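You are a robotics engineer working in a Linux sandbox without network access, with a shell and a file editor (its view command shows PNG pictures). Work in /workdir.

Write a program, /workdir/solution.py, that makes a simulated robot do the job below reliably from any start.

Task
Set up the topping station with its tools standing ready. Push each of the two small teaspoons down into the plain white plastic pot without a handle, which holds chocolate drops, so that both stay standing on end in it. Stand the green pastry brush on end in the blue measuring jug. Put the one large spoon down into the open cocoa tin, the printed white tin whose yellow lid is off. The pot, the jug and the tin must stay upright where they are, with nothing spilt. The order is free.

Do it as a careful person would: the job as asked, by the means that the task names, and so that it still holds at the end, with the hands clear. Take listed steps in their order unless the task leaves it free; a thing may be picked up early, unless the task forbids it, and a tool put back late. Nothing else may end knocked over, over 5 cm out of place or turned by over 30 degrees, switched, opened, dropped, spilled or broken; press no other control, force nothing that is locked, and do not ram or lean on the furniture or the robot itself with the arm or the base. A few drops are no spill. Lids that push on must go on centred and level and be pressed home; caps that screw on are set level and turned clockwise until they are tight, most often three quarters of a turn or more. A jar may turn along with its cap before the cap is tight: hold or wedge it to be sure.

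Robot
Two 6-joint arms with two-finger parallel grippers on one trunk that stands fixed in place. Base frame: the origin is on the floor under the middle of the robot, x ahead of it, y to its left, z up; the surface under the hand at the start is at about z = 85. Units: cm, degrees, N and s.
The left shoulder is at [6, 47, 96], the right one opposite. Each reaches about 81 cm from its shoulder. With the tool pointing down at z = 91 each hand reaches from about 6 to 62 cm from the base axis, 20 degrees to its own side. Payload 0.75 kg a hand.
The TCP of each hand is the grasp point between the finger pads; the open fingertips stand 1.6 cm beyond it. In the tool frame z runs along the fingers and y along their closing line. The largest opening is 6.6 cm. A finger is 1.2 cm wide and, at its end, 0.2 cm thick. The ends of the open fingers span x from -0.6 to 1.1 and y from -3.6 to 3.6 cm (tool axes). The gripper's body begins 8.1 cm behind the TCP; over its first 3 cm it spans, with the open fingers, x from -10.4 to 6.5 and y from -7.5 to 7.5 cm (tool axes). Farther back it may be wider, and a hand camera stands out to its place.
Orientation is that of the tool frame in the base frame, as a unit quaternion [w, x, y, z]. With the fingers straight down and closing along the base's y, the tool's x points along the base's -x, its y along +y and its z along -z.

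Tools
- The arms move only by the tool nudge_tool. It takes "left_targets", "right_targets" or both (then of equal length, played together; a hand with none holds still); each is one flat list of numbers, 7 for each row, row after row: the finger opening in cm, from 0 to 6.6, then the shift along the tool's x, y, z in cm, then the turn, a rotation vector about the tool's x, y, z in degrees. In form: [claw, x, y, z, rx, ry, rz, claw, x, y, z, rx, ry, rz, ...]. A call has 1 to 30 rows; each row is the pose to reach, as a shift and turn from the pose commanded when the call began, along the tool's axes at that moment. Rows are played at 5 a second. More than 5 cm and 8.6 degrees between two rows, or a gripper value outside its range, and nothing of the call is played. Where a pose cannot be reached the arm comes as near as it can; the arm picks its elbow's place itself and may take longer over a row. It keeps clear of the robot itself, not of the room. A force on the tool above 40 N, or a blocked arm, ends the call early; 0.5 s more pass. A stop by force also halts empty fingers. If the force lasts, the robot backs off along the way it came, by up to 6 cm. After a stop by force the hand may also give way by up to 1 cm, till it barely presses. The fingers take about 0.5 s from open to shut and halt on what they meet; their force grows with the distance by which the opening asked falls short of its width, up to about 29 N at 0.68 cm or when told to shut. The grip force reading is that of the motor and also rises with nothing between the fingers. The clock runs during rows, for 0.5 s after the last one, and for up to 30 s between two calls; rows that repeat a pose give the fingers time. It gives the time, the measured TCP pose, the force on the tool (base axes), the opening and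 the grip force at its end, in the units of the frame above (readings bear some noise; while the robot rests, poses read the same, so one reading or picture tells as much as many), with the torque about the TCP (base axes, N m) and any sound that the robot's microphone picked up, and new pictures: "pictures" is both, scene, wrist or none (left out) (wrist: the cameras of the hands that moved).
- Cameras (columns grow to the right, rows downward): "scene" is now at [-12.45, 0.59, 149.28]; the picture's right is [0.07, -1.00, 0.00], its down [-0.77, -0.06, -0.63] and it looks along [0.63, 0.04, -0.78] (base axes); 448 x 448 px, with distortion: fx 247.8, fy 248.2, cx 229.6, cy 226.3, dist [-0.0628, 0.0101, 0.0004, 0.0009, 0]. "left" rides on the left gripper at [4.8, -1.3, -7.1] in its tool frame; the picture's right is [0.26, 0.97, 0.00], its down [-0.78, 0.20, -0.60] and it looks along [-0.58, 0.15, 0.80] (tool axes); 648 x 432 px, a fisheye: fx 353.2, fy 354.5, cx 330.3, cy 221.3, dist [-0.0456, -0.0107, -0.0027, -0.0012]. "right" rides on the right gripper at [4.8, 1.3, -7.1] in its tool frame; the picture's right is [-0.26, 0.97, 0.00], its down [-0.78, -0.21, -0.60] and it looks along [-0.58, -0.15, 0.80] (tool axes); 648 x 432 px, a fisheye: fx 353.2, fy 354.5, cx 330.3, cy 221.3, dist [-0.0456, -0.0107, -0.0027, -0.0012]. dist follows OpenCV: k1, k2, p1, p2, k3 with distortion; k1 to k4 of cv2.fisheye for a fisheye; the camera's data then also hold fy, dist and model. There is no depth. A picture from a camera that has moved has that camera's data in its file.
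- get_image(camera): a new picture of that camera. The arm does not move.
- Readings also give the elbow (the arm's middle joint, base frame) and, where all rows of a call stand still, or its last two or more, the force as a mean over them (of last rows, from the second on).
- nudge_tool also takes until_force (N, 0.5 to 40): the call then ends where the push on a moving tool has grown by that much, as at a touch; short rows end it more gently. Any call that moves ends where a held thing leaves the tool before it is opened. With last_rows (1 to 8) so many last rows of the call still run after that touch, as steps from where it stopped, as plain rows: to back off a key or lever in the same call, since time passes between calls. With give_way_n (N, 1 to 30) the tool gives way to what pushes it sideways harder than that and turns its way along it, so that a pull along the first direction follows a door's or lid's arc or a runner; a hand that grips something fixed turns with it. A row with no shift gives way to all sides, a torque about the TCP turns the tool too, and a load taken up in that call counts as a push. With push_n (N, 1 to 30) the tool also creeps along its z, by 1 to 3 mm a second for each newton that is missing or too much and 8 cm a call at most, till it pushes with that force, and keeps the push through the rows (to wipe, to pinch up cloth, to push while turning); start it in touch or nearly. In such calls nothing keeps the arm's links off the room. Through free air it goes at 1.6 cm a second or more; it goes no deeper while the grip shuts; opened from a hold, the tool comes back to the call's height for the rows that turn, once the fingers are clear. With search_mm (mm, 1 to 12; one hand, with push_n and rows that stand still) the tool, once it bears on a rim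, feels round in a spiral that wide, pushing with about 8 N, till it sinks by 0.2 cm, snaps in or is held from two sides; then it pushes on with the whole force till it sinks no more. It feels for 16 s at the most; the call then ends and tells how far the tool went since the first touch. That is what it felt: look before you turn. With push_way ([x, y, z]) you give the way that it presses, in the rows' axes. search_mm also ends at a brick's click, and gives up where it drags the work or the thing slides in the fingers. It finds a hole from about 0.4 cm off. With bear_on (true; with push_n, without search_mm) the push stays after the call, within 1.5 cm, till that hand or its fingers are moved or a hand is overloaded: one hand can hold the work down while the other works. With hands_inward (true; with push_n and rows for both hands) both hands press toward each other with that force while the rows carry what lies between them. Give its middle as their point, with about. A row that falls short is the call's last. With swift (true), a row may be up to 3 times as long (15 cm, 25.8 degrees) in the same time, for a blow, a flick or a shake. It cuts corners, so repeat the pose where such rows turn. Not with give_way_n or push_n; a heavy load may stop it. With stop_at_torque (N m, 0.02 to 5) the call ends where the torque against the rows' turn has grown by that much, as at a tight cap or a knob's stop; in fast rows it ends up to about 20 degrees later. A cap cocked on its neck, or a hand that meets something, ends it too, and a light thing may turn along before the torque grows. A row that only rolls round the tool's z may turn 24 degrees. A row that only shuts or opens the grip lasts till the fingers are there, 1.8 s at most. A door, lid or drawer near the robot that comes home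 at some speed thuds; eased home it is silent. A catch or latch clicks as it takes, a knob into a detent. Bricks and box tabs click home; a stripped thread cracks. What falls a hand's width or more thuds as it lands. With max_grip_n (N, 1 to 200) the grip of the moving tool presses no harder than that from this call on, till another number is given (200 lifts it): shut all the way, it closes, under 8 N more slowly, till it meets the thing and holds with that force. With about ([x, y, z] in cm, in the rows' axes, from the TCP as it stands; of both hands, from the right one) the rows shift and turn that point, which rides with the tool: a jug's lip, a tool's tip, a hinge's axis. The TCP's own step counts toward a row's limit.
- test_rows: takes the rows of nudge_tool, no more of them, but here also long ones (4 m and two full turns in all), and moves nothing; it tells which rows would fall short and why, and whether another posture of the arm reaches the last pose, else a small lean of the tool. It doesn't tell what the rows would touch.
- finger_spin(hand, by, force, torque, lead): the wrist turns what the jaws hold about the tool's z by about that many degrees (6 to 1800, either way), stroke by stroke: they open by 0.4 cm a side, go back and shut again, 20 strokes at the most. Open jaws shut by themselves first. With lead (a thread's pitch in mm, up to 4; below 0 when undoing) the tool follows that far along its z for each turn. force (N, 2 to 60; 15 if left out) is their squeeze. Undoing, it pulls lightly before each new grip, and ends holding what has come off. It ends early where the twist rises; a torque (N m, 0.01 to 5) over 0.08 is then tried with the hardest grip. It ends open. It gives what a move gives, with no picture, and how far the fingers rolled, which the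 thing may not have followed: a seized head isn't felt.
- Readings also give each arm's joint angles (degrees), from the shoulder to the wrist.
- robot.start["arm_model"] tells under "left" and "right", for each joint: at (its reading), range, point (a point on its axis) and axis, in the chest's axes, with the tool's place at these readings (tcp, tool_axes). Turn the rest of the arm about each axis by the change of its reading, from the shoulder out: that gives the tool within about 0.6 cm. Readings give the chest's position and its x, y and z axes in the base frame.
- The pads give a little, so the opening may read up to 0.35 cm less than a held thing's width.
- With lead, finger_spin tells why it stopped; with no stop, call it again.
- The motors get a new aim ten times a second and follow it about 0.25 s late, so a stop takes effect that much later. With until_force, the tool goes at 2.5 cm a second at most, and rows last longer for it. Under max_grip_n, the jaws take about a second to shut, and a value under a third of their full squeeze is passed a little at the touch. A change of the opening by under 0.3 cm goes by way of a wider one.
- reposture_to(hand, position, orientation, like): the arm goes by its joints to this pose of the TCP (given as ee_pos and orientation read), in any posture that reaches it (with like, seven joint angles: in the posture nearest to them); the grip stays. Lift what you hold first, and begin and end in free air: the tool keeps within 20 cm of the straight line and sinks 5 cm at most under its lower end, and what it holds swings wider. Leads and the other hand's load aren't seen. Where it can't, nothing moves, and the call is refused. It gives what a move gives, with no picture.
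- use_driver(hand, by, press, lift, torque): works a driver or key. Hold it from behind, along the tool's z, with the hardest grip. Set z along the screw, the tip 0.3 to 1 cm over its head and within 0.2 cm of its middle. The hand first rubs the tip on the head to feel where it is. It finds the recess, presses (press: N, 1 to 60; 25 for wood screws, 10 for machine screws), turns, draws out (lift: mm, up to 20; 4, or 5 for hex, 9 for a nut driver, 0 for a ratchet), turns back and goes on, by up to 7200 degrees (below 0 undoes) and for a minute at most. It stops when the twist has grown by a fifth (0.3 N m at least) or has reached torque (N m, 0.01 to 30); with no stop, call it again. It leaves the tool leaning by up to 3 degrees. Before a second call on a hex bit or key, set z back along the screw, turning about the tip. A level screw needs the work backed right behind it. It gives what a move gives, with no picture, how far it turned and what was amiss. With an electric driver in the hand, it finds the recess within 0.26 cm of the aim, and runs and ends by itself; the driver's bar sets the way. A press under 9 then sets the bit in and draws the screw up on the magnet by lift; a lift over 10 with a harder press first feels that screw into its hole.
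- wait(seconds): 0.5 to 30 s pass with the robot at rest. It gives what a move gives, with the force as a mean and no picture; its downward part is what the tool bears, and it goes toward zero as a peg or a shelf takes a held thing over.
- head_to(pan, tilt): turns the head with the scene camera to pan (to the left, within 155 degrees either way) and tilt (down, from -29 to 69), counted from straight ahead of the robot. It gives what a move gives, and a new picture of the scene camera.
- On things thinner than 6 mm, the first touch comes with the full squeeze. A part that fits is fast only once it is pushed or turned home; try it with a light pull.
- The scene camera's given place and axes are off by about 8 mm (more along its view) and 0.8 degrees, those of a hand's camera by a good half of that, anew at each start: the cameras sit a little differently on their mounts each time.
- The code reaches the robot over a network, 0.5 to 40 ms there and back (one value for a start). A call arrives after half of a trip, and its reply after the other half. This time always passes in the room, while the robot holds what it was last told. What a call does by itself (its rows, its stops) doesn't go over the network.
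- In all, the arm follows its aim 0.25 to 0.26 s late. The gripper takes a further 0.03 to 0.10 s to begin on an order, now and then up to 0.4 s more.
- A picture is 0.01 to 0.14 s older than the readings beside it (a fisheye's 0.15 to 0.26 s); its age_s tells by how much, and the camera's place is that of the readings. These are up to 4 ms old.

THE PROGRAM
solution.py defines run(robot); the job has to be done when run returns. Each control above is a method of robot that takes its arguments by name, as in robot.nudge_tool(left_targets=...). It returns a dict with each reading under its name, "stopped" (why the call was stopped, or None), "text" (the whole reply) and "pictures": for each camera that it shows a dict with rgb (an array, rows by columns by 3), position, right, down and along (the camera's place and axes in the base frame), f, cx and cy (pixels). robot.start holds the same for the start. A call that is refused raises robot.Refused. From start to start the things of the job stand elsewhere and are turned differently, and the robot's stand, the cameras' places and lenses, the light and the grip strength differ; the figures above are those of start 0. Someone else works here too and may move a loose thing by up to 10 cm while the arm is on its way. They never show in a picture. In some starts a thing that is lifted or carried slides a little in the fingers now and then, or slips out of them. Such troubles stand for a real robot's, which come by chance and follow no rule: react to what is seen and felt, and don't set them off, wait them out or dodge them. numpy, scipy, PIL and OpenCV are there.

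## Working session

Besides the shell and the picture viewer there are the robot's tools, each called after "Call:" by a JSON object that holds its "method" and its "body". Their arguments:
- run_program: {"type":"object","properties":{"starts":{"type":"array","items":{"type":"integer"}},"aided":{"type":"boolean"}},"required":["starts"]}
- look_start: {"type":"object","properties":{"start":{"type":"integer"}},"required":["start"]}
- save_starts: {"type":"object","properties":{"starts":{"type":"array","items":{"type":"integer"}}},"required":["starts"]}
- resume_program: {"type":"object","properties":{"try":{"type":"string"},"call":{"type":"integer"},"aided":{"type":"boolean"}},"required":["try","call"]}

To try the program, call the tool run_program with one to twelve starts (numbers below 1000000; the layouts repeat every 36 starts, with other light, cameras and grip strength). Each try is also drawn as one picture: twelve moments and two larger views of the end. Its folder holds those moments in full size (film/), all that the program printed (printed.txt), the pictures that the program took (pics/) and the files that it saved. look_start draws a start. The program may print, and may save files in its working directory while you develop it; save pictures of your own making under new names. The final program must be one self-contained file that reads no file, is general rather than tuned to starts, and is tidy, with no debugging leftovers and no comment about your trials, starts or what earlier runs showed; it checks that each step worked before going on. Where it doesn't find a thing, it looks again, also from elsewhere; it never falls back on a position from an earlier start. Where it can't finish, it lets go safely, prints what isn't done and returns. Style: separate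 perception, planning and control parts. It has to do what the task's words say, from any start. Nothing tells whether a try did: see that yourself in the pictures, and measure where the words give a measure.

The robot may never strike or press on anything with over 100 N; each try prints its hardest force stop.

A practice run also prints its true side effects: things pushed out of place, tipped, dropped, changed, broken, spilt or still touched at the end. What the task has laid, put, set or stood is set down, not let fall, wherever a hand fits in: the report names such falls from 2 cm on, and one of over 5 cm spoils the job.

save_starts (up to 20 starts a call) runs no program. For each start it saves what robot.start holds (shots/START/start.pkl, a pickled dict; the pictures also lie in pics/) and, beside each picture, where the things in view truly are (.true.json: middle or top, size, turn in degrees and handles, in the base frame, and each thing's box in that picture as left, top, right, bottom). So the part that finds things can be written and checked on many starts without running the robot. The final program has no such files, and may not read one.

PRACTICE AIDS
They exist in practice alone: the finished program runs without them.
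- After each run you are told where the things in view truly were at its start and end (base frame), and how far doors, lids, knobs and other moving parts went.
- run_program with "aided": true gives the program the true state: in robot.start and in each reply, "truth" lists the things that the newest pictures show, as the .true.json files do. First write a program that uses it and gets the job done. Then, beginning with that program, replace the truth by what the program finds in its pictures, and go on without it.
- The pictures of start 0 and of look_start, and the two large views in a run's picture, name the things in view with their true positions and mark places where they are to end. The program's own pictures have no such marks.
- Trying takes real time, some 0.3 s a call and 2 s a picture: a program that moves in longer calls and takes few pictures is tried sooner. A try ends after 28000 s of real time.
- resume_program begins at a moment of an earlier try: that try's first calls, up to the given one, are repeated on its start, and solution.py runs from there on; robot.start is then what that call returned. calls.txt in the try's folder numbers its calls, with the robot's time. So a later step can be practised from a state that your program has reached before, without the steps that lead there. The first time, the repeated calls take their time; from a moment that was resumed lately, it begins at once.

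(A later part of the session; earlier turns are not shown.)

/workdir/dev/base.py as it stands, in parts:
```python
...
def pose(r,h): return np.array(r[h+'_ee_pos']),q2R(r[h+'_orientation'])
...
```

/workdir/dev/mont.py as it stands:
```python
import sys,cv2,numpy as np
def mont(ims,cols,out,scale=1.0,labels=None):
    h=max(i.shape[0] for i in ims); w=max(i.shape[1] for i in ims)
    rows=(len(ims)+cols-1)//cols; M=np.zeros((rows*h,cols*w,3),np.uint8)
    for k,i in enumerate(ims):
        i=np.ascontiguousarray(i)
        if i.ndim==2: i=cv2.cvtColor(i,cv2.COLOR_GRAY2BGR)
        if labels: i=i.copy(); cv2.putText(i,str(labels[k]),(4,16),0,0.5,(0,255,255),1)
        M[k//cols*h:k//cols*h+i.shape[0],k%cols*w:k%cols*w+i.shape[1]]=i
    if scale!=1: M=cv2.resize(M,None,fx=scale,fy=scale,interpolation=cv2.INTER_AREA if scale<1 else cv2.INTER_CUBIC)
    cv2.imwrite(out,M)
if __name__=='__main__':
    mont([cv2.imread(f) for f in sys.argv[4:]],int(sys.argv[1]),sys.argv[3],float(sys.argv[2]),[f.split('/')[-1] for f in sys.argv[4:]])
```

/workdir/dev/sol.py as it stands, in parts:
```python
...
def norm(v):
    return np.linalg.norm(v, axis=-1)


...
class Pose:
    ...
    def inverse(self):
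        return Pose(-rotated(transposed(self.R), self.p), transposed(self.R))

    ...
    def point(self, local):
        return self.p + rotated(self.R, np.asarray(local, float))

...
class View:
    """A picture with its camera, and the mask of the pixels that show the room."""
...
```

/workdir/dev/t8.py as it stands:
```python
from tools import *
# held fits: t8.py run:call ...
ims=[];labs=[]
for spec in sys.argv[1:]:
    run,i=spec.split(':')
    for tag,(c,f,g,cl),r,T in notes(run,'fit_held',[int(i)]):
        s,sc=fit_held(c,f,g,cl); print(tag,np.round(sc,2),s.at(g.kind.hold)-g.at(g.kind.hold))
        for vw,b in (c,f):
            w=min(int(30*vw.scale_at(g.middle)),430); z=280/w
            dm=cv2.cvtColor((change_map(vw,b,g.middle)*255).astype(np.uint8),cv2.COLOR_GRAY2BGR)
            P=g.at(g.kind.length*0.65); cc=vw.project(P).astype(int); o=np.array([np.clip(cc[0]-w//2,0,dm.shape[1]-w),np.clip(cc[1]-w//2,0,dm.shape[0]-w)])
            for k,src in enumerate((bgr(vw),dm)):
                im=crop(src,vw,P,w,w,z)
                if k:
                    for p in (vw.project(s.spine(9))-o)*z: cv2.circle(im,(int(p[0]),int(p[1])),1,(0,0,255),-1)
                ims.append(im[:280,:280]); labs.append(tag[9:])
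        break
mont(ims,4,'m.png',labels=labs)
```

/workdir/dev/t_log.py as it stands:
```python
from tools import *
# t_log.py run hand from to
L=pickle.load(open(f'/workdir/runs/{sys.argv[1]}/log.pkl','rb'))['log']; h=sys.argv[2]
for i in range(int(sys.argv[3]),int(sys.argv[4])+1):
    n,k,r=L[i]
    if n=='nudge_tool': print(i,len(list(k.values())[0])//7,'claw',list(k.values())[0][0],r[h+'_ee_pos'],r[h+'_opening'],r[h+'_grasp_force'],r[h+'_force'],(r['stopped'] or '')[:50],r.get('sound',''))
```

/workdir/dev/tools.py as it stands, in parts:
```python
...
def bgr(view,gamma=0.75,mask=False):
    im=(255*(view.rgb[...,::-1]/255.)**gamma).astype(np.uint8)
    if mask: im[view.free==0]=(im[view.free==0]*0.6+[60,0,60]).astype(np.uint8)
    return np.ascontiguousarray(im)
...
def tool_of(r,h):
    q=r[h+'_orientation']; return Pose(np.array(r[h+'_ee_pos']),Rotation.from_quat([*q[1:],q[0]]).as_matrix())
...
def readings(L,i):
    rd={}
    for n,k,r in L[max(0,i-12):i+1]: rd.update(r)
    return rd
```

```bash
cd /workdir; sed -n '/^\[321\]/,$p' runs/013_start58/trace.txt | cut -c1-150; echo; grep -v "handle 0\|align\|stand cost" runs/013_start41/trace.txt | cut -c1-150; cd dev; export OMP_NUM_THREADS=1;  timeout 100 python t_log.py 013_start58 right 333 370; rm -f m.png; timeout 200 python t8.py 013_start58:344 013_start58:354 013_start58:363
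```

```text
[321]    wrist t0.52(40,-12,-41)
[321]  plan teaspoon right side -1 tilt 28 cost 2.2 
[323]    handle 0.60 [1.3 0.4] -1 z85.0
[326]    handle 0.57 [0.  0.1] 1 z85.0
[335]    handle 0.50 [-0.4  0.2] 1 z85.3
[338]   taken 0.72 hold 4.0
[338]    stand cost 3.3
[340]    align 0.58
[344]    held 0.07 0.01 off [-0.8  0.2  0.1] rot [1.7 4.1]
[344]    UNSEEN
[347]    stand cost 3.3
[349]    align 0.59
[354]    held 0.09 0.01 off [ 0.5 -0.  -0.3] rot [-0.1 -0.4]
[354]    UNSEEN
[357]    stand cost 3.3
[359]    align 0.54
[363]    held 0.10 0.00 off [1.  0.3 1.1] rot [-0.2 -0.7]
[363]    UNSEEN
[366] TROUBLE ('the teaspoon is not seen in the hand',)
[370] TROUBLE ('the right arm was stopped: stopped in row 6 (right hand): the held thing left the tool; the commanded pose is now the measured one',)

[4]  vessels jug0.68[ 62.2 -21.3] tin0.54[70. 30.] pot0.51[69.3 11.8] shift [0. 0.]
[4]  scene t0.48(45,9,45) s0.41(48,42,-59) t0.39(35,32,117) b0.36(41,-15,-138)
[4]  plan brush right side 1 tilt -24 cost 4.9 RELAY
[6]    wrist b0.59(41,-16,-138)
[6]  plan brush right side 1 tilt -24 cost 4.8 RELAY
[24]   taken 2.54 hold 4.7
[41]  vessels jug0.67[ 62.1 -21.3] tin0.52[70. 30.] pot0.50[69.5 11.8] shift [-0.8 -0.7]
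[41]  scene t0.46(44,8,44) s0.42(47,41,-59) t0.38(34,31,117) b0.29(38,-20,-100)
[41]  plan brush right side -1 tilt 5 cost 0.1 
[43]    wrist b0.65(38,-20,-100)
[43]  plan brush right side -1 tilt 5 cost 0.1 
[62] TROUBLE ('the right arm was stopped: stopped in row 8 (right hand): the held thing left the tool; the commanded pose is now the measured one',)
[67]  vessels jug0.68[ 62.1 -21.3] tin0.53[70. 30.] pot0.50[69.4 11.8] shift [-0.8 -0.7]
[67]  scene t0.42(44,8,44) s0.39(47,41,-59) t0.39(34,32,117) b0.30(38,-19,-99)
[67]  plan brush right side 1 tilt 5 cost 0.3 
[69]    wrist b0.49(38,-19,-100)
[69]  plan brush right side 1 tilt 5 cost 0.3 
[87] TROUBLE ('the right arm was stopped: stopped in row 8 (right hand): the held thing left the tool; the commanded pose is now the measured one',)
[92]  vessels jug0.67[ 62.2 -21.3] tin0.52[70. 30.] pot0.52[69.3 11.9] shift [-0.8 -0.7]
[92]  scene t0.48(44,8,45) s0.38(47,41,-60) t0.37(34,32,117) b0.29(39,-19,-98)
[92]  plan spoon left side 1 tilt 14 cost 0.2 
[94]    wrist s0.55(48,42,-60) t0.35(36,30,-52)
[94]  plan spoon left side 1 tilt 14 cost 0.2 
[99] TROUBLE ('the spoon is no longer under the hand',)
[103]  vessels jug0.67[ 62.1 -21.3] tin0.51[70. 30.] pot0.52[69.4 11.8] shift [-0.7 -0.6]
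[103]  scene t0.46(44,8,45) s0.45(54,41,-63) t0.35(34,31,116) b0.28(39,-18,-98)
[103]  plan spoon left side -1 tilt 23 cost 0.2 
[105]    wrist s0.51(55,41,-62)
[105]  plan spoon left side -1 tilt 23 cost 0.2 
[122]   taken 0.16 hold 6.0
[128]    held 0.14 0.03 off [-2.3  0.2 -0.9] rot [ 7.5 10.3]
[128]    held 0.09 0.06 off [ 1.  -2.   1.1] rot [-1.5 -2. ]
[128]    UNSEEN
[137]    held 0.08 0.08 off [ 1.  -2.2  1.2] rot [-7.4 -9. ]
[137]    held 0.02 0.06 off [-1.1 -1.5  0.3] rot [1.  1.2]
[137]    UNSEEN
[146]    held 0.18 0.05 off [2.3 0.1 0.7] rot [-10.8 -13.3]
[146]    held 0.22 0.10 off [ 1.2 -2.3  1. ] rot [-7.9 -9.6]
[146]    UNSEEN
[148] TROUBLE ('the spoon is not seen in the hand',)
[167]  vessels jug0.68[ 62.1 -21.2] tin0.52[70. 30.] pot0.54[69.4 11.8] shift [-0.5 -0.7]
[167]  scene s0.49(45,30,-141) t0.48(44,8,45) t0.30(34,31,117) b0.26(40,-19,-98)
[167]  plan teaspoon left side 1 tilt 20 cost 7.4 
[169]    wrist t0.61(43,7,41) t0.16(27,-13,84)
[169]  plan teaspoon left side 1 tilt 20 cost 7.2 
[188]   taken 0.78 hold 2.8
[194]    held 0.69 0.33 off [ 0.5 -1.  -1.3] rot [-0.7 -0.7]
[194]    belief [-1.2 -1.  21.5] tilt 100 ERR [-0.2 -0.1 -0.6] true tilt 100
[197]    held 0.73 0.39 off [ 0.1 -0.  -0.1] rot [1.1 1.1]
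[197]    belief [-1.6 -0.1 22.8] tilt 97 ERR [-0.2 -0.1 -0.8] true tilt 99
[217]    lowered [-0.1 -0.4 -1.2] open 0.78 error [ 0.6 -1.  -1.4]
[220]    standing 0.17 lean 17 placed [-3.4 -0.6  6.1] true (array([-3.3,  0.8,  6.8]), 119)
[224]  vessels jug0.67[ 62.1 -21.2] tin0.50[70. 30.] pot0.56[69.3 11.7] shift [-0.8 -0.7]
[224]  scene s0.47(44,30,-141) t0.32(34,31,117) b0.27(39,-19,-98)
[224]  plan teaspoon left side 1 tilt 36 cost 4.3 
[226]    wrist t0.49(34,30,115) t0.20(42,27,-139) s0.19(28,30,87)
[226]  plan teaspoon left side 1 tilt 36 cost 4.3 
[265]   taken 0.76 hold 3.5
[271]    held 0.66 0.35 off [ 1.  -0.4 -1.8] rot [-0.6 -0.8]
[271]    belief [-0.1  1.2 20.8] tilt 104 ERR [ 0.2  0.2 -0.6] true tilt 103
[276]    held 0.73 0.44 off [ 0.1 -0.1  0.2] rot [1.2 1.4]
[276]    belief [-1.4  1.3 22.7] tilt 101 ERR [ 0.1 -0.  -0.5] true tilt 103
[296]    lowered [ 0.2  0.3 -0.9] open 0.76 error [ 1.1 -0.5 -1.6]
[299]    standing 0.34 lean 16 placed [-2.5  3.   6.4] true (array([-2.6,  2.7,  7.2]), 112)
[303]  vessels jug0.68[ 62.1 -21.2] tin0.51[69.8 29.9] pot0.54[69.2 11.7] shift [-0.9 -0.8]
[303]  scene s0.42(44,30,-136) b0.28(39,-19,-98) t0.17(88,45,161)
[303]  plan brush right side 1 tilt -4 cost 0.4 
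[305]    wrist b0.61(39,-18,-99)
[305]  plan brush right side 1 tilt -4 cost 0.4 
[323]   taken 2.12 hold 3.0
[329]    held 0.58 0.72 off [ 1.   0.4 -1.3] rot [-0.4  0.3]
[329]    belief [ 2.1 -1.6 28.3] tilt 93 ERR [ 0.1  0.3 -0.9] true tilt 95
[332]    held 0.57 0.73 off [-0.1 -0.4  0.2] rot [ 1.1 -1. ]
[332]    belief [ 1.  -2.1 29.9] tilt 96 ERR [ 0.1  0.1 -0.6] true tilt 97
[352]    lowered [ 0.1 -0.1 -1. ] open 2.1 error [ 0.8  0.  -1.1]
[355]    standing 0.64 lean 17 placed [ 1.8 -2.9  9.8] true (array([ 0.1, -4. , 10.6]), 103)
[359]  vessels jug0.64[ 62.1 -21.2] tin0.52[70. 30.] pot0.55[69.3 11.6] shift [-0.9 -0.7]
[359]  scene s0.46(44,30,-136) b0.36(85,-35,148)
[359]  plan spoon left side 1 tilt 32 cost 0.7 
[361]    wrist s0.54(45,30,-135)
[361]  plan spoon left side 1 tilt 32 cost 0.7 
[379] TROUBLE ('the left arm was stopped: stopped in row 9 (left hand): the held thing left the tool; the commanded pose is now the measured one',)
[384]  vessels jug0.65[ 62.1 -21.2] tin0.51[70.  29.9] pot0.51[69.3 11.6] shift [-0.9 -0.7]
[384]  scene s0.46(47,34,-140) b0.36(85,-35,149)
[384]  plan spoon left side -1 tilt 14 cost 0.6 
[386]    wrist s0.50(48,34,-142)
[386]  plan spoon left side -1 tilt 14 cost 0.6 
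[404]   taken 0.96 hold 5.9
[412]    sure 0.26
[412] TROUBLE ('a vessel was moved',)
[418]  vessels jug0.64[ 62.1 -21.2] tin0.51[70. 30.] pot0.55[69.2 11.7] shift [-0.9 -0.7]
[418]  scene b0.36(85,-35,148) t0.15(79,-45,-160)
[425]    sure 0.30
[425] TROUBLE ('a vessel was moved',)
[431]  vessels jug0.66[ 62.1 -21.2] tin0.52[70. 30.] pot0.58[69.3 11.8] shift [-0.9 -0.7]
[431]  scene b0.38(85,-35,148)
[438]    held 0.64 0.48 off [ 0.  -0.8  0.5] rot [-22.4 -31.8]
[438]    belief [ 3.1 -3.  27.4] tilt 125 ERR [-0.3 -0.3  0.4] true tilt 123
[441]    held 0.69 0.58 off [ 0.6  0.7 -0.1] rot [0.2 0.3]
[441]    belief [-0.6  1.4 26.6] tilt 102 ERR [-0.   0.1  0.3] true tilt 100
[460]    lowered [ 0.3  0.2 -0.1] open 0.88 error [ 0.6 -0.2  0.4]
[463]    standing 0.32 lean 7 placed [-1.2  1.   9.6] true (array([-0.8,  0.3,  9.9]), 93)
333 2 claw 3.4 [38.42, -9.98, 87.15] 3.46 2.0 [2.4, 9.3, 16.1]  
334 1 claw 3.4 [38.42, -9.97, 87.15] 3.46 1.5 [-0.6, 1.4, 9.1]  
336 2 claw 0.0 [38.3, -10.06, 87.08] 0.65 20.2 [-2.7, -3.6, 5.6]  
337 4 claw 0.0 [38.44, -10.06, 89.07] 0.65 20.9 [1.3, -0.2, -9.0]  
338 8 claw 0.0 [38.42, -10.0, 98.15] 0.72 15.9 [1.0, 1.3, -8.4]  
339 26 claw 6.6 [38.45, -9.97, 98.54] 0.68 16.0 [2.8, 5.4, -4.1]  
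341 30 claw 0.0 [52.06, -16.78, 115.65] 0.8 16.8 [-3.7, -2.6, 1.1]  
342 18 claw 0.0 [57.14, -22.03, 111.68] 0.8 16.8 [18.6, 14.5, 3.6]  
345 30 claw 0.0 [43.65, -10.19, 112.82] 0.72 17.9 [9.6, 10.1, 1.6]  
346 30 claw 0.0 [31.86, -10.2, 101.67] 0.72 18.6 [-8.4, -14.7, -4.1]  
347 9 claw 0.0 [38.33, -10.07, 98.16] 0.72 18.2 [-7.5, -15.6, -2.2]  
348 26 claw 6.6 [38.35, -9.93, 98.13] 0.72 18.2 [-2.9, -4.3, 1.4]  
350 30 claw 0.0 [46.03, -10.41, 129.18] 0.72 18.1 [-3.2, -3.3, -0.7]  
351 30 claw 0.0 [57.2, -21.87, 111.83] 0.72 18.0 [0.7, 1.4, 4.2]  
352 1 claw 0.0 [57.22, -21.94, 111.76] 0.72 17.6 [-0.8, -0.5, 3.7]  
355 30 claw 0.0 [43.9, -10.05, 112.86] 0.68 16.6 [14.4, 14.8, 7.5]  
356 30 claw 0.0 [31.98, -10.02, 101.76] 0.68 16.6 [-8.1, -14.3, -6.1]  
357 9 claw 0.0 [38.48, -9.83, 98.16] 0.68 16.9 [-9.4, -17.1, -3.6]  
358 27 claw 6.6 [38.51, -9.73, 98.15] 0.68 17.3 [-4.7, -7.5, -0.2]  
360 30 claw 0.0 [52.22, -16.7, 115.53] 0.65 15.0 [1.0, 2.0, 5.3]  
361 18 claw 0.0 [57.22, -22.01, 111.66] 0.65 15.5 [15.6, 12.4, 2.3]  
364 30 claw 0.0 [43.79, -10.17, 112.81] 0.61 18.0 [14.4, 15.6, 7.3]  
365 30 claw 0.0 [31.9, -10.1, 101.9] 0.61 18.2 [-9.2, -14.0, -5.0]  
366 9 claw 0.0 [38.42, -9.86, 98.25] 0.61 18.0 [-8.7, -16.4, -3.3]  
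367 30 claw 6.6 [38.41, -9.77, 98.23] 0.61 18.5 [-1.7, -3.1, 1.6]  
368 8 claw 0.0 [38.4, -9.74, 104.54] 0.61 18.0 [-10.9, -19.4, -9.2]  
369 11 claw 0.0 [42.48, -9.78, 94.44] 0.61 18.1 [6.6, 10.9, 10.0]  
370 7 claw 0.0 [41.95, -10.38, 89.01] 0.0 25.0 [3.7, 2.1, -6.1] stopped in row 6 (right hand): the held thing left 
013_start58:344 [0.07 0.01] [-0.77  0.18  0.14]
013_start58:354 [0.09 0.01] [ 0.49 -0.01 -0.34]
013_start58:363 [0.1 0. ] [0.99 0.28 1.05]
```

View /workdir/dev/m.png

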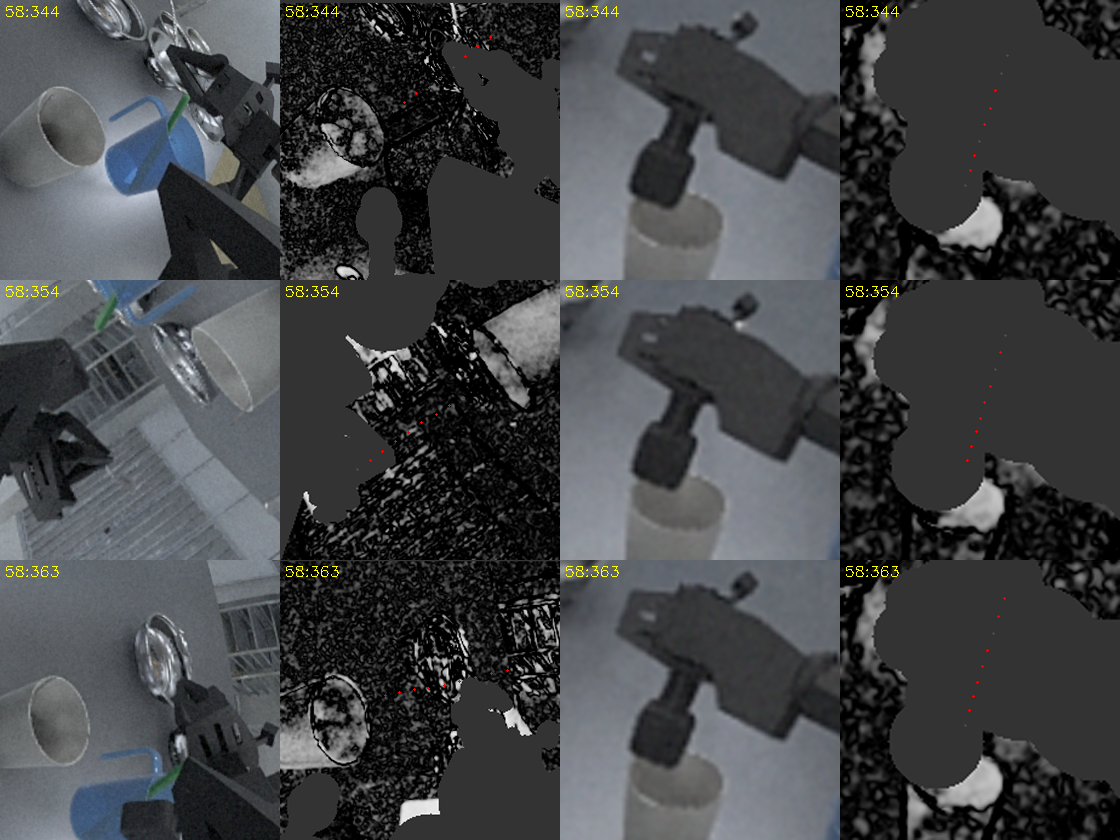

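```bash
cd /workdir/dev; cat > t_inhand.py <<'E'
from tools import *
L=pickle.load(open(f'/workdir/runs/{sys.argv[1]}/log.pkl','rb'))['log']; h=sys.argv[2]; name=sys.argv[3]
for i in range(int(sys.argv[4]),int(sys.argv[5])+1):
    n,k,r=L[i]; rd=readings(L,i); T=tool_of(rd,h)
    if not r.get('pictures'): continue
    for t in r.get('truth') or []:
        c=T.inverse().point(np.array(t['centre']))
        if t['name']==name and norm(c)<14: print(i,list(r['pictures']),'in tool',c,'tilt',t['tilt'],'yaw',t['yaw'],'tool z',T.R[:,2],'open',rd[h+'_opening'])
E
export OMP_NUM_THREADS=1; timeout 100 python t_inhand.py 013_start58 right teaspoon 323 372; timeout 100 python t_inhand.py 013_start41 left spoon 105 150;  timeout 100 python t_inhand.py 013_start41 left spoon 390 441; timeout 100 python t_log.py 013_start41 left 112 128; timeout 100 python t_log.py 013_start41 left 398 438
```

```text
323 ['right'] in tool [-2.83  0.73  8.64] tilt 176 yaw -44.0 tool z [ 0.35 -0.31 -0.88] open 6.61
326 ['right'] in tool [-1.58  0.42  4.76] tilt 176 yaw -44.0 tool z [ 0.35 -0.32 -0.88] open 3.42
335 ['right'] in tool [-0.74 -0.01  1.93] tilt 176 yaw -44.0 tool z [ 0.36 -0.31 -0.88] open 3.46
340 ['left'] in tool [1.66 0.33 3.81] tilt 123 yaw -37.0 tool z [ 0.35 -0.3  -0.89] open 0.68
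343 ['left'] in tool [ 3.59 -0.22  3.41] tilt 13 yaw -28.0 tool z [ 0.77 -0.37 -0.52] open 0.8
344 ['scene'] in tool [ 3.59 -0.22  3.41] tilt 13 yaw -28.0 tool z [ 0.77 -0.37 -0.52] open 0.8
349 ['left'] in tool [3.68 0.49 3.64] tilt 90 yaw 39.0 tool z [ 0.35 -0.3  -0.89] open 0.72
353 ['left'] in tool [ 2.28 -0.32  3.17] tilt 13 yaw -26.0 tool z [ 0.77 -0.37 -0.52] open 0.72
354 ['scene'] in tool [ 2.28 -0.32  3.17] tilt 13 yaw -26.0 tool z [ 0.77 -0.37 -0.52] open 0.72
359 ['left'] in tool [2.93 0.34 3.15] tilt 97 yaw -15.0 tool z [ 0.35 -0.31 -0.89] open 0.68
362 ['left'] in tool [ 1.39 -0.21  2.06] tilt 16 yaw -27.0 tool z [ 0.77 -0.37 -0.52] open 0.65
363 ['scene'] in tool [ 1.39 -0.21  2.06] tilt 16 yaw -27.0 tool z [ 0.77 -0.37 -0.52] open 0.65
107 ['left'] in tool [-5.58 -0.13  9.28] tilt 14 yaw -63.0 tool z [ 0.18 -0.35 -0.92] open 6.6
110 ['left'] in tool [-6.25 -0.    6.27] tilt 14 yaw -63.0 tool z [ 0.18 -0.34 -0.92] open 3.6
119 ['left'] in tool [-3.09 -0.16  2.52] tilt 14 yaw -63.0 tool z [ 0.19 -0.34 -0.92] open 3.54
124 ['right'] in tool [ 0.32 -0.65  5.26] tilt 98 yaw -81.0 tool z [ 0.19 -0.35 -0.92] open 0.16
127 ['right'] in tool [-0.43  0.2   5.5 ] tilt 97 yaw -31.0 tool z [ 0.72 -0.63 -0.29] open 0.16
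128 ['scene'] in tool [-0.43  0.2   5.5 ] tilt 98 yaw -31.0 tool z [ 0.72 -0.63 -0.29] open 0.16
133 ['right'] in tool [ 0.37 -0.63  5.18] tilt 99 yaw -83.0 tool z [ 0.19 -0.35 -0.92] open 0.16
136 ['right'] in tool [-0.05  0.29  5.54] tilt 96 yaw -32.0 tool z [ 0.72 -0.63 -0.29] open 0.16
137 ['scene'] in tool [-0.05  0.29  5.54] tilt 96 yaw -32.0 tool z [ 0.72 -0.63 -0.29] open 0.16
142 ['right'] in tool [ 0.09 -0.63  5.19] tilt 99 yaw -82.0 tool z [ 0.19 -0.34 -0.92] open 0.16
145 ['right'] in tool [-0.08  0.23  5.53] tilt 96 yaw -32.0 tool z [ 0.72 -0.63 -0.3 ] open 0.16
146 ['scene'] in tool [-0.08  0.23  5.53] tilt 96 yaw -32.0 tool z [ 0.72 -0.63 -0.3 ] open 0.16
391 ['left'] in tool [-6.59 -0.27  5.39] tilt 4 yaw -139.0 tool z [-0.19 -0.15 -0.97] open 3.58
401 ['left'] in tool [-3.36 -0.28  1.77] tilt 4 yaw -139.0 tool z [-0.18 -0.16 -0.97] open 3.52
407 ['right'] in tool [-3.32 -0.13  1.88] tilt 5 yaw -140.0 tool z [-0.17 -0.16 -0.97] open 0.96
411 ['right'] in tool [-2.81  0.68  4.11] tilt 114 yaw -43.0 tool z [ 0.77 -0.56 -0.31] open 0.96
412 ['scene'] in tool [-2.81  0.68  4.11] tilt 114 yaw -43.0 tool z [ 0.77 -0.56 -0.31] open 0.96
418 ['scene'] in tool [-2.19  0.45  3.85] tilt 34 yaw 4.0 tool z [ 0.18  0.   -0.98] open 0.96
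421 ['right'] in tool [-2.21  0.44  3.79] tilt 35 yaw 5.0 tool z [ 0.18  0.   -0.98] open 0.96
424 ['right'] in tool [-2.79  0.75  4.21] tilt 115 yaw -43.0 tool z [ 0.77 -0.56 -0.31] open 0.96
425 ['scene'] in tool [-2.7   0.75  4.18] tilt 115 yaw -43.0 tool z [ 0.77 -0.56 -0.31] open 0.96
431 ['scene'] in tool [-1.82  0.4   4.07] tilt 41 yaw 4.0 tool z [ 0.18 -0.   -0.98] open 0.94
434 ['right'] in tool [-1.77  0.4   4.05] tilt 41 yaw 4.0 tool z [ 0.18 -0.   -0.98] open 0.94
437 ['right'] in tool [-1.87  0.71  4.35] tilt 123 yaw -41.0 tool z [ 0.77 -0.56 -0.31] open 0.88
438 ['scene'] in tool [-1.87  0.71  4.35] tilt 123 yaw -41.0 tool z [ 0.77 -0.56 -0.31] open 0.88
440 ['right'] in tool [-1.87  0.24  4.2 ] tilt 100 yaw -44.0 tool z [ 0.67 -0.36 -0.65] open 0.88
441 ['scene'] in tool [-1.87  0.24  4.2 ] tilt 100 yaw -44.0 tool z [ 0.67 -0.36 -0.65] open 0.88
112 3 claw 3.6 [52.73, 44.59, 88.1] 3.6 0.0 [1.8, 1.4, 5.1]  
113 2 claw 3.6 [52.74, 44.62, 87.83] 3.6 0.1 [3.6, 0.2, 6.6]  
114 2 claw 3.6 [52.74, 44.63, 87.56] 3.6 0.0 [3.3, 0.8, 6.8]  
115 2 claw 3.6 [52.72, 44.62, 87.26] 3.6 0.0 [3.1, 2.2, 6.5]  
116 2 claw 3.6 [52.77, 44.6, 87.03] 3.58 0.1 [3.4, 2.5, 8.1]  
117 2 claw 3.6 [52.81, 44.63, 87.0] 3.52 0.1 [4.2, 3.2, 12.6]  
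118 1 claw 3.6 [52.8, 44.63, 87.01] 3.54 0.1 [0.5, 1.7, 7.8]  
120 2 claw 0.0 [52.78, 44.63, 87.01] 0.9 23.2 [-7.1, 0.2, 3.3]  
121 4 claw 0.0 [52.84, 44.68, 88.98] 0.16 32.2 [1.7, -0.7, -8.8]  
122 8 claw 0.0 [52.92, 44.73, 97.88] 0.16 32.5 [-0.4, -1.1, -9.9]  
123 29 claw 6.6 [53.02, 44.76, 98.26] 0.16 32.8 [4.3, 1.6, -4.9]  
125 30 claw 0.0 [66.67, 36.13, 120.34] 0.16 32.6 [-19.2, 0.3, -8.1]  
126 15 claw 0.0 [69.54, 30.19, 115.73] 0.16 32.0 [-21.9, 2.8, -6.9]  
398 2 claw 3.6 [50.69, 36.46, 86.84] 3.54 0.2 [3.1, -0.2, 10.4]  
399 2 claw 3.6 [50.71, 36.45, 86.82] 3.5 0.1 [2.2, 1.3, 15.5]  
400 1 claw 3.6 [50.7, 36.46, 86.83] 3.52 0.1 [2.1, 1.3, 8.9]  
402 2 claw 0.0 [50.69, 36.38, 86.82] 0.96 23.2 [-4.1, -0.1, 4.7]  
403 4 claw 0.0 [50.7, 36.14, 88.86] 0.96 23.3 [-2.2, -0.6, -8.6]  
404 9 claw 0.0 [50.61, 36.19, 97.83] 0.96 23.2 [-1.9, -1.5, -9.0]  
405 30 claw 6.6 [50.68, 36.18, 98.2] 0.96 22.6 [5.7, -1.9, -4.7]  
406 5 claw 6.6 [50.68, 36.18, 98.24] 0.96 23.1 [7.3, -1.2, -2.8]  
408 30 claw 0.0 [61.92, 29.98, 113.44] 0.96 22.7 [7.5, -0.4, -3.3]  
409 30 claw 0.0 [69.45, 28.99, 116.12] 0.96 22.9 [-11.8, 2.7, -1.4]  
410 3 claw 0.0 [69.85, 28.85, 115.54] 0.96 23.3 [-19.6, 3.1, -5.5]  
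413 5 claw 0.0 [69.85, 28.85, 119.46] 0.96 23.0 [-24.9, 3.9, -11.2]  
414 30 claw 0.0 [25.98, 44.63, 118.96] 0.96 23.0 [7.0, 1.5, 7.5]  
415 5 claw 0.0 [18.36, 47.05, 116.78] 0.96 22.8 [6.3, 0.4, 8.1]  
416 30 claw 6.6 [18.27, 47.04, 116.71] 0.96 22.9 [4.0, -0.4, 4.1]  
417 8 claw 6.6 [18.25, 47.04, 116.69] 0.96 22.9 [4.6, 0.6, 4.0]  
419 30 claw 6.6 [18.15, 47.05, 116.63] 0.96 23.5 [2.4, 0.0, 0.7]  
420 5 claw 6.6 [18.14, 47.05, 116.63] 0.96 23.1 [2.0, -0.4, 1.3]  
422 30 claw 0.0 [65.12, 29.5, 117.5] 0.96 22.8 [-18.4, 3.6, -7.3]  
423 5 claw 0.0 [69.91, 28.75, 115.36] 0.96 23.1 [-19.0, 3.9, -3.7]  
426 5 claw 0.0 [70.02, 28.73, 119.23] 0.96 23.1 [-22.3, 2.8, -9.0]  
427 30 claw 0.0 [25.97, 44.68, 118.83] 0.94 21.3 [7.9, -1.2, 8.2]  
428 5 claw 0.0 [18.3, 47.01, 116.91] 0.94 22.6 [5.0, 2.4, 8.3]  
429 30 claw 6.6 [18.2, 47.02, 116.8] 0.94 22.4 [3.8, 1.9, 5.4]  
430 7 claw 6.6 [18.18, 47.02, 116.78] 0.94 22.2 [5.3, 3.0, 4.7]  
432 30 claw 6.6 [18.14, 47.02, 116.77] 0.94 22.5 [3.1, 1.1, 1.3]  
433 5 claw 6.6 [18.13, 47.02, 116.77] 0.94 22.6 [2.3, 1.1, 0.7]  
435 30 claw 0.0 [64.95, 29.59, 117.51] 0.88 22.5 [-18.7, 2.9, -6.8]  
436 5 claw 0.0 [69.74, 28.87, 115.13] 0.88 23.0 [-20.8, 3.5, -4.3]  
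```

```bash
cd /workdir/dev; cat > x.py <<'E'
from tools import *
L=pickle.load(open('/workdir/runs/013_start41/log.pkl','rb'))['log']
ims=[];labs=[]
for i in (407,411,421,424,434,437):
    v=View(L[i][2]['pictures']['right']); ims.append(cv2.resize(bgr(v),None,fx=.7,fy=.7)); labs.append(str(i)); print(i,v.pose.p,L[i][2]['pictures']['right'].get('age_s'))
mont(ims,2,'m.png',labels=labs)
E
rm -f m.png; OMP_NUM_THREADS=1 timeout 100 python x.py; grep -h "sure\|align" ../runs/013*/trace.txt | awk '{printf "%s %s %s; ", $1,$2,$3}'
```

```text
407 [ 48.7   -6.31 110.24] 0.181
411 [ 48.67  -6.22 109.92] 0.166
421 [ 48.86  -6.95 110.25] 0.192
424 [ 48.83  -6.89 109.95] 0.166
434 [ 48.53  -6.8  110.23] 0.169
437 [ 48.54  -6.73 110.1 ] 0.167
[27] align 0.59; [80] align 0.71; [131] TROUBLE ('the; [201] align 0.72; [210] align 0.65; [26] align 0.58; [85] align 0.53; [293] align 0.73; [346] align 0.71; [354] align 0.74; [62] TROUBLE ('the; [87] TROUBLE ('the; [124] align 0.63; [133] align 0.60; [142] align 0.70; [190] align 0.61; [267] align 0.60; [325] align 0.57; [379] TROUBLE ('the; [407] align 0.62; [412] sure 0.26; [421] align 0.60; [425] sure 0.30; [434] align 0.60; [27] align 0.50; [83] align 0.60; [92] align 0.59; [149] align 0.50; [246] align 0.47; [28] align 0.60; [83] align 0.63; [86] sure 0.32; [92] align 0.64; [95] sure 0.37; [99] sure 0.32; [105] align 0.67; [161] align 0.64; [169] align 0.62; [266] align 0.70; [274] align 0.61; [65] align 0.52; [118] align 0.71; [172] TROUBLE ('the; [246] align 0.56; [340] align 0.58; [349] align 0.59; [359] align 0.54; [370] TROUBLE ('the; [26] align 0.55; [123] TROUBLE ('the; [187] align 0.77; [286] align 0.69; [294] align 0.57; [386] align 0.68; [395] align 0.60; [26] align 0.59; [83] align 0.69; [136] align 0.68; [144] align 0.67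; 
```

View /workdir/dev/m.png

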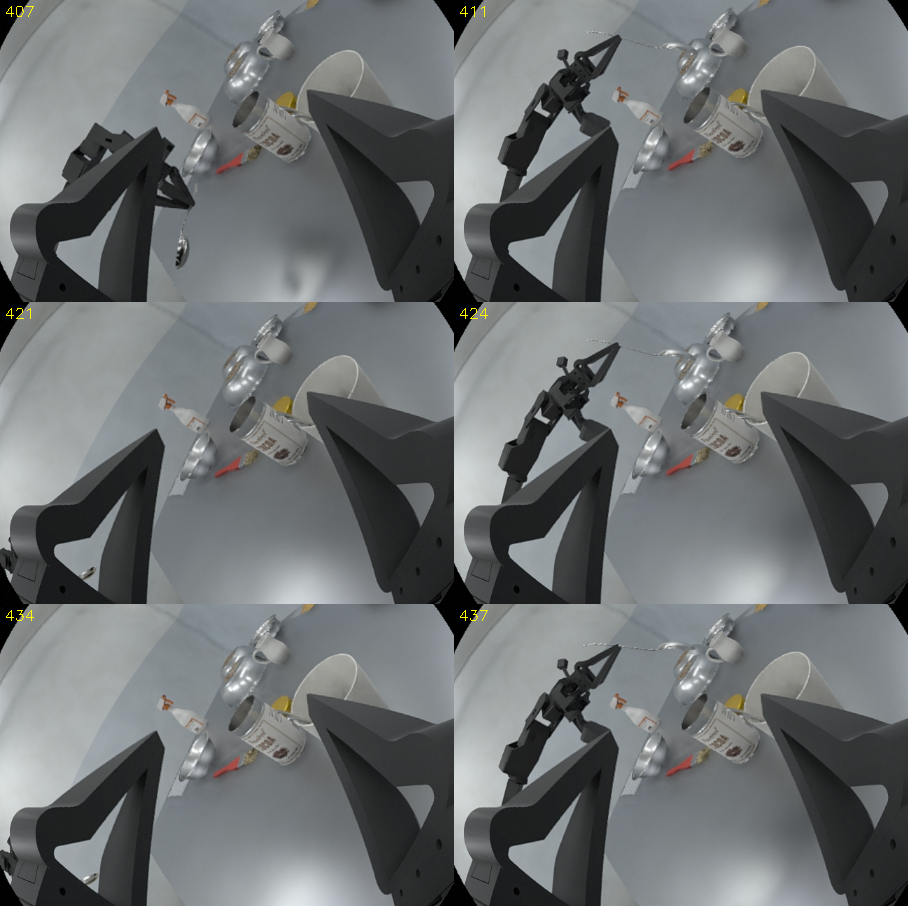

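```bash
cd /workdir; for d in runs/012* runs/013*; do echo == $d; awk '/plan teaspoon/{p=1} /plan (spoon|brush)/{p=0} p' $d/trace.txt | grep "plan\|belief\|lowered\|standing\|taken" | tac | awk '/standing/{n=0;b=0;pl=0;on=1;print;next} on&&/lowered/{print} on&&/belief/&&!b{b=1;print} on&&/taken/{print} on&&/plan/{print;on=0}' | tac | sed 's/^\[[0-9]*\] *//; s/plan teaspoon //; s/belief.*ERR/ERR/; s/error.*//; s/array//' | paste -d' ' - - - - - | cut -c1-260; done
```

```text
== runs/012_start0
right side 1 tilt 28 cost 4.5  taken 0.77 hold 2.8 ERR [-0.4  0.1 -0.6] true tilt 98 lowered [ 0.1 -0.1 -0.2] open 0.76  standing 0.29 lean 20 placed [-3.2  0.1  7.1] true (([-3.8, -0.1,  7.4]), 102)
right side -1 tilt 28 cost 5.6  taken 0.72 hold 3.5 ERR [-0.4 -0.4 -0.5] true tilt 89 lowered [ 0.  -0.2 -0.1] open 0.74  standing 0.33 lean 29 placed [ 0.8 -3.2  7.2] true (([ 2.8, -1.7,  7.1]), 71)
== runs/012_start13
right side -1 tilt 36 cost 1.5  taken 0.76 hold 3.3 ERR [-0.3  0.5 -0.6] true tilt 87 lowered [ 0.3  0.1 -0.5] open 0.76  standing 0.41 lean 12 placed [3.2 1.1 6.9] true (([3.8, 0.9, 7.3]), 79)
right side -1 tilt 28 cost 1.1  taken 0.69 hold 3.9 ERR [-0.3  0.4 -0.5] true tilt 85 lowered [ 0.1  0.4 -0.3] open 0.69  standing 0.50 lean 39 placed [-1.3  3.1  7.1] true (([-0.8,  3.3,  7.1]), 74)
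== runs/012_start27
left side -1 tilt 28 cost 1.7  taken 0.83 hold 3.4 ERR [ 0.  -0.4  1. ] true tilt 98 lowered [-0.1 -0.2  0.6] open 0.83  standing 0.27 lean 13 placed [-3.  -1.   7.9] true (([-3.6, -1.1,  7.3]), 97)
left side -1 tilt 36 cost 4.1  taken 0.75 hold 3.0 ERR [ 0.4 -0.4  0.6] true tilt 108 lowered [ 0.3  0.1 -0.1] open 0.78  standing 0.31 lean 16 placed [-1.6  3.4  7.2] true (([-2.3,  3.3,  7.3]), 108)
== runs/012_start32
right side -1 tilt 28 cost 1.9  taken 0.76 hold 3.2 ERR [-0.3 -0.2 -0.5] true tilt 90 lowered [-0.   0.2 -0.6] open 0.76  standing 0.22 lean 2 placed [-1.4  2.8  6.8] true (([-1.1,  3.3,  7.3]), 83)
right side 1 tilt 28 cost 3.3  taken 0.76 hold 3.0 ERR [ 0.1  0.  -0.2] true tilt 90 lowered [ 0.3 -0.2 -0.2] open 0.76  standing 0.32 lean 7 placed [ 3.  -1.3  7.2] true (([ 3.7, -1. ,  7.4]), 83)
== runs/013_start38
left side 1 tilt 36 cost 4.5  taken 0.76 hold 3.1 ERR [-0.1  0.2 -0.1] true tilt 105 lowered [-0.1 -0.1  1.1] open 0.76  standing 0.37 lean 20 placed [-3.7  1.2  8.3] true (([-3.9,  1.2,  7.8]), 108)
== runs/013_start39
right side 1 tilt 20 cost 4.7  taken 0.74 hold 2.8 ERR [-0.4  0.8 -0.8] true tilt 91 lowered [-0.  -0.  -0.3] open 0.74  standing 0.24 lean 13 placed [-1.   2.7  7.1] true (([1.2, 3.1, 7.3]), 76)
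right side 1 tilt 36 cost 4.1  taken 0.71 hold 2.9 ERR [-0.3  0.7 -2.6] true tilt 99 lowered [ 0.   0.2 -2.1] open 0.71  standing 0.70 lean 17 placed [-3.5 -1.1  5.2] true (([-3.3, -2.6,  7.5]), 106)
== runs/013_start41
left side 1 tilt 20 cost 7.2  taken 0.78 hold 2.8 ERR [-0.2 -0.1 -0.8] true tilt 99 lowered [-0.1 -0.4 -1.2] open 0.78  standing 0.17 lean 17 placed [-3.4 -0.6  6.1] true (([-3.3,  0.8,  6.8]), 119)
left side 1 tilt 36 cost 4.3  taken 0.76 hold 3.5 ERR [ 0.1 -0.  -0.5] true tilt 103 lowered [ 0.2  0.3 -0.9] open 0.76  standing 0.34 lean 16 placed [-2.5  3.   6.4] true (([-2.6,  2.7,  7.2]), 112)
== runs/013_start49
right side -1 tilt 28 cost 1.6  taken 0.71 hold 3.8 ERR [ 0.7 -0.  -0.3] true tilt 94 lowered [-0.1  0.3  0.1] open 0.69  standing 0.36 lean 4 placed [-0.7  3.3  7.5] true (([-0.7,  3.8,  7.4]), 83)
right side -1 tilt 36 cost 1.6  taken 0.73 hold 3.5 ERR [ 0.2  0.  -0.4] true tilt 82 lowered [ 0.3 -0.1 -0.6] open 0.71  standing 0.17 lean 13 placed [ 3.1 -1.1  6.8] true (([ 3.5, -0.8,  7.3]), 75)
== runs/013_start51
right side 1 tilt 36 cost 5.9  taken 0.73 hold 3.0 ERR [-0.9  0.8  0.1] true tilt 101 lowered [-0.2  0.2  0.7] open 0.73  standing 0.44 lean 20 placed [-3.8 -1.1  7.9] true (([-3. , -2.4,  7.7]), 112)
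left side 1 tilt 20 cost 7.0  taken 0.7 hold 3.2 ERR [-0.4 -0.5 -0. ] true tilt 99 lowered [0.2 0.2 1.8] open 0.7  standing 0.28 lean 14 placed [-1.7  3.2  9.1] true (([-2.2,  3.6,  8.2]), 108)
== runs/013_start58
right side -1 tilt 36 cost 1.8  taken 0.76 hold 3.4 ERR [ 0. -0. -1.] true tilt 88 lowered [ 0.1  0.2 -0.9] open 0.72  standing 0.47 lean 7 placed [2.  2.6 6.5] true (([2.4, 3. , 7.3]), 79)
== runs/013_start64
left side 1 tilt 20 cost 5.6  taken 0.71 hold 2.9 ERR [-0.8 -1.1 -0.6] true tilt 96 lowered [-0.  -0.2  0.2] open 0.7  standing 0.33 lean 14 placed [-2.3 -2.5  7.4] true (([-2.3, -2.8,  7.8]), 96)
left side 1 tilt 12 cost 9.8  taken 0.73 hold 3.0 ERR [-1.6 -2.9 -0.8] true tilt 103 lowered [-0.1 -0.3  0.8] open 0.68  standing 0.48 lean 19 placed [-3.9 -0.6  8.1] true (([-3.2,  2.5,  8.1]), 114)
== runs/013_start67
right side -1 tilt 28 cost 3.4  taken 0.78 hold 3.0 ERR [ 0.   0.6 -0.3] true tilt 95 lowered [-0.1  0.2  0.1] open 0.76  standing 0.32 lean 10 placed [0.2 3.1 7.5] true (([0.2, 3.4, 7.3]), 94)
```

```bash
cd /workdir; tail -22 runs/013_start64/trace.txt | cut -c1-140; tail -14 runs/013_start39/trace.txt | cut -c1-140
```

```text
[347]   taken 0.64 hold 4.7
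[364]  vessels jug0.41[ 59.4 -15.4] tin0.39[48.  22.8] pot0.46[66.4  7.5] shift [1.2 1. ]
[364]  scene t0.44(34,10,65) t0.28(69,36,37) t0.16(32,-64,50)
[364]  plan teaspoon left side 1 tilt 12 cost 9.8 
[366]    wrist t0.57(33,11,60)
[366]  plan teaspoon left side 1 tilt 12 cost 9.8 
[368]    handle 0.74 [-0.2 -0.7] 0 z85.0
[371]    handle 0.78 [-0.1 -0.2] 1 z85.0
[381]    handle 0.79 [ 0.2 -0.1] -0 z85.2
[384]   taken 0.73 hold 3.0
[384]    stand cost 9.8
[386]    align 0.68
[390]    held 0.53 0.00 off [-1.1  0.2 -1.8] rot [-0.4 -5.8]
[390]    UNSEEN
[392]    stand cost 9.8
[395]    align 0.60
[399]    held 0.69 0.47 off [-2.8 -2.7  0.5] rot [-1.5 -9.7]
[399]    belief [-4.2 -2.9 23.5] tilt 113 ERR [-1.4 -2.4 -0.3] true tilt 112
[402]    held 0.60 0.43 off [-0.2 -0.4 -0.4] rot [-0.2 -1.2]
[402]    belief [-1.9 -0.4 22.5] tilt 105 ERR [-1.6 -2.9 -0.8] true tilt 103
[419]    lowered [-0.1 -0.3  0.8] open 0.68 error [-3.  -3.2  0.1]
[422]    standing 0.48 lean 19 placed [-3.9 -0.6  8.1] true (array([-3.2,  2.5,  8.1]), 114)
[344]    stand cost 3.7
[346]    align 0.71
[350]    held 0.42 0.15 off [ 0.1 -0.1 -1.7] rot [-1.   4.6]
[350]    UNSEEN
[352]    stand cost 3.7
[354]    align 0.74
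[358]    held 0.45 0.35 off [-0.8 -0.1 -1.5] rot [ 1.1 -3.2]
[358]    belief [-2.4 -0.6 21.3] tilt 107 ERR [-0.3  0.6 -1.5] true tilt 103
[361]    held 0.40 0.33 off [-0.1  0.  -0.5] rot [ 0.5 -1.4]
[361]    belief [-1.8 -0.4 22.4] tilt 105 ERR [-0.2  0.4 -2. ] true tilt 99
[366]    held 0.42 0.33 off [-0.   0.2 -0.1] rot [-0.1  0.1]
[366]    belief [-1.9 -0.6 23.1] tilt 103 ERR [-0.3  0.7 -2.6] true tilt 99
[389]    lowered [ 0.   0.2 -2.1] open 0.71 error [-0.9  0.  -2.1]
[392]    standing 0.70 lean 17 placed [-3.5 -1.1  5.2] true (array([-3.3, -2.6,  7.5]), 106)
```

```bash
cd /workdir/dev; rm -f m.png; OMP_NUM_THREADS=1 timeout 200 python t8.py 013_start64:390 013_start64:399 013_start39:366 013_start39:36; cat t7.py
```

```text
013_start64:390 [0.53 0.  ] [-1.07  0.2  -1.77]
013_start64:399 [0.69 0.47] [-2.84 -2.72  0.51]
013_start39:366 [0.42 0.33] [-0.01  0.17 -0.07]
013_start39:36 [0.72 0.37] [0.04 0.64 0.39]
from tools import *
for s in map(int,sys.argv[1:]):
    st,U,V=shot(s); K={h:Kinematics(st['arm_model'][h],np.array(st['chest position'])) for h in HANDS}
    T=Table(); T.vessels=V; eye=np.array(st['pictures']['scene']['position']); v=V[POT]
    rooms={h:Room(T.columns(),body_balls(K[o],PARKED,finger_balls(6.6))) for h,o in zip(HANDS,HANDS[::-1])}
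    print(s,{k.name:x.foot[:2].round() for k,x in V.items()})
    for h in HANDS:
      for side in (1,-1):
        out=f'  {h[0]}{side:+d}'
        for tilt in (20,28,36,44):
            load=Utensil(TEASPOON,grasp_pose(3.2,side,tilt).inverse())
            pose,c=plan_stand(K[h],rooms[h],load,v,eye)
            if not np.isfinite(c): out+=' |'+' '*30; continue
            tool=pose@load.pose.inverse(); sh=entry_shift(v,pose.point(TEASPOON.spine(14)))
            q,e=K[h].solve(tool.shifted(sh*np.linspace(0,1,4)[:,None])); cen,r=body_balls(K[h],q,finger_balls(2.3))
            g=(wall_gaps(v,cen)-r).min(0); lean=bearing(-pose.R[:,0])-bearing(tool.R[:,2])
            out+=f' | {c:4.1f} e{e.min():.1f} t{g.min():4.1f}b{g.argmin():2d} a{rooms[h].without(v).clearance(cen,r).min():3.0f} l{wrapped(lean):4.0f}'
        print(out)
```

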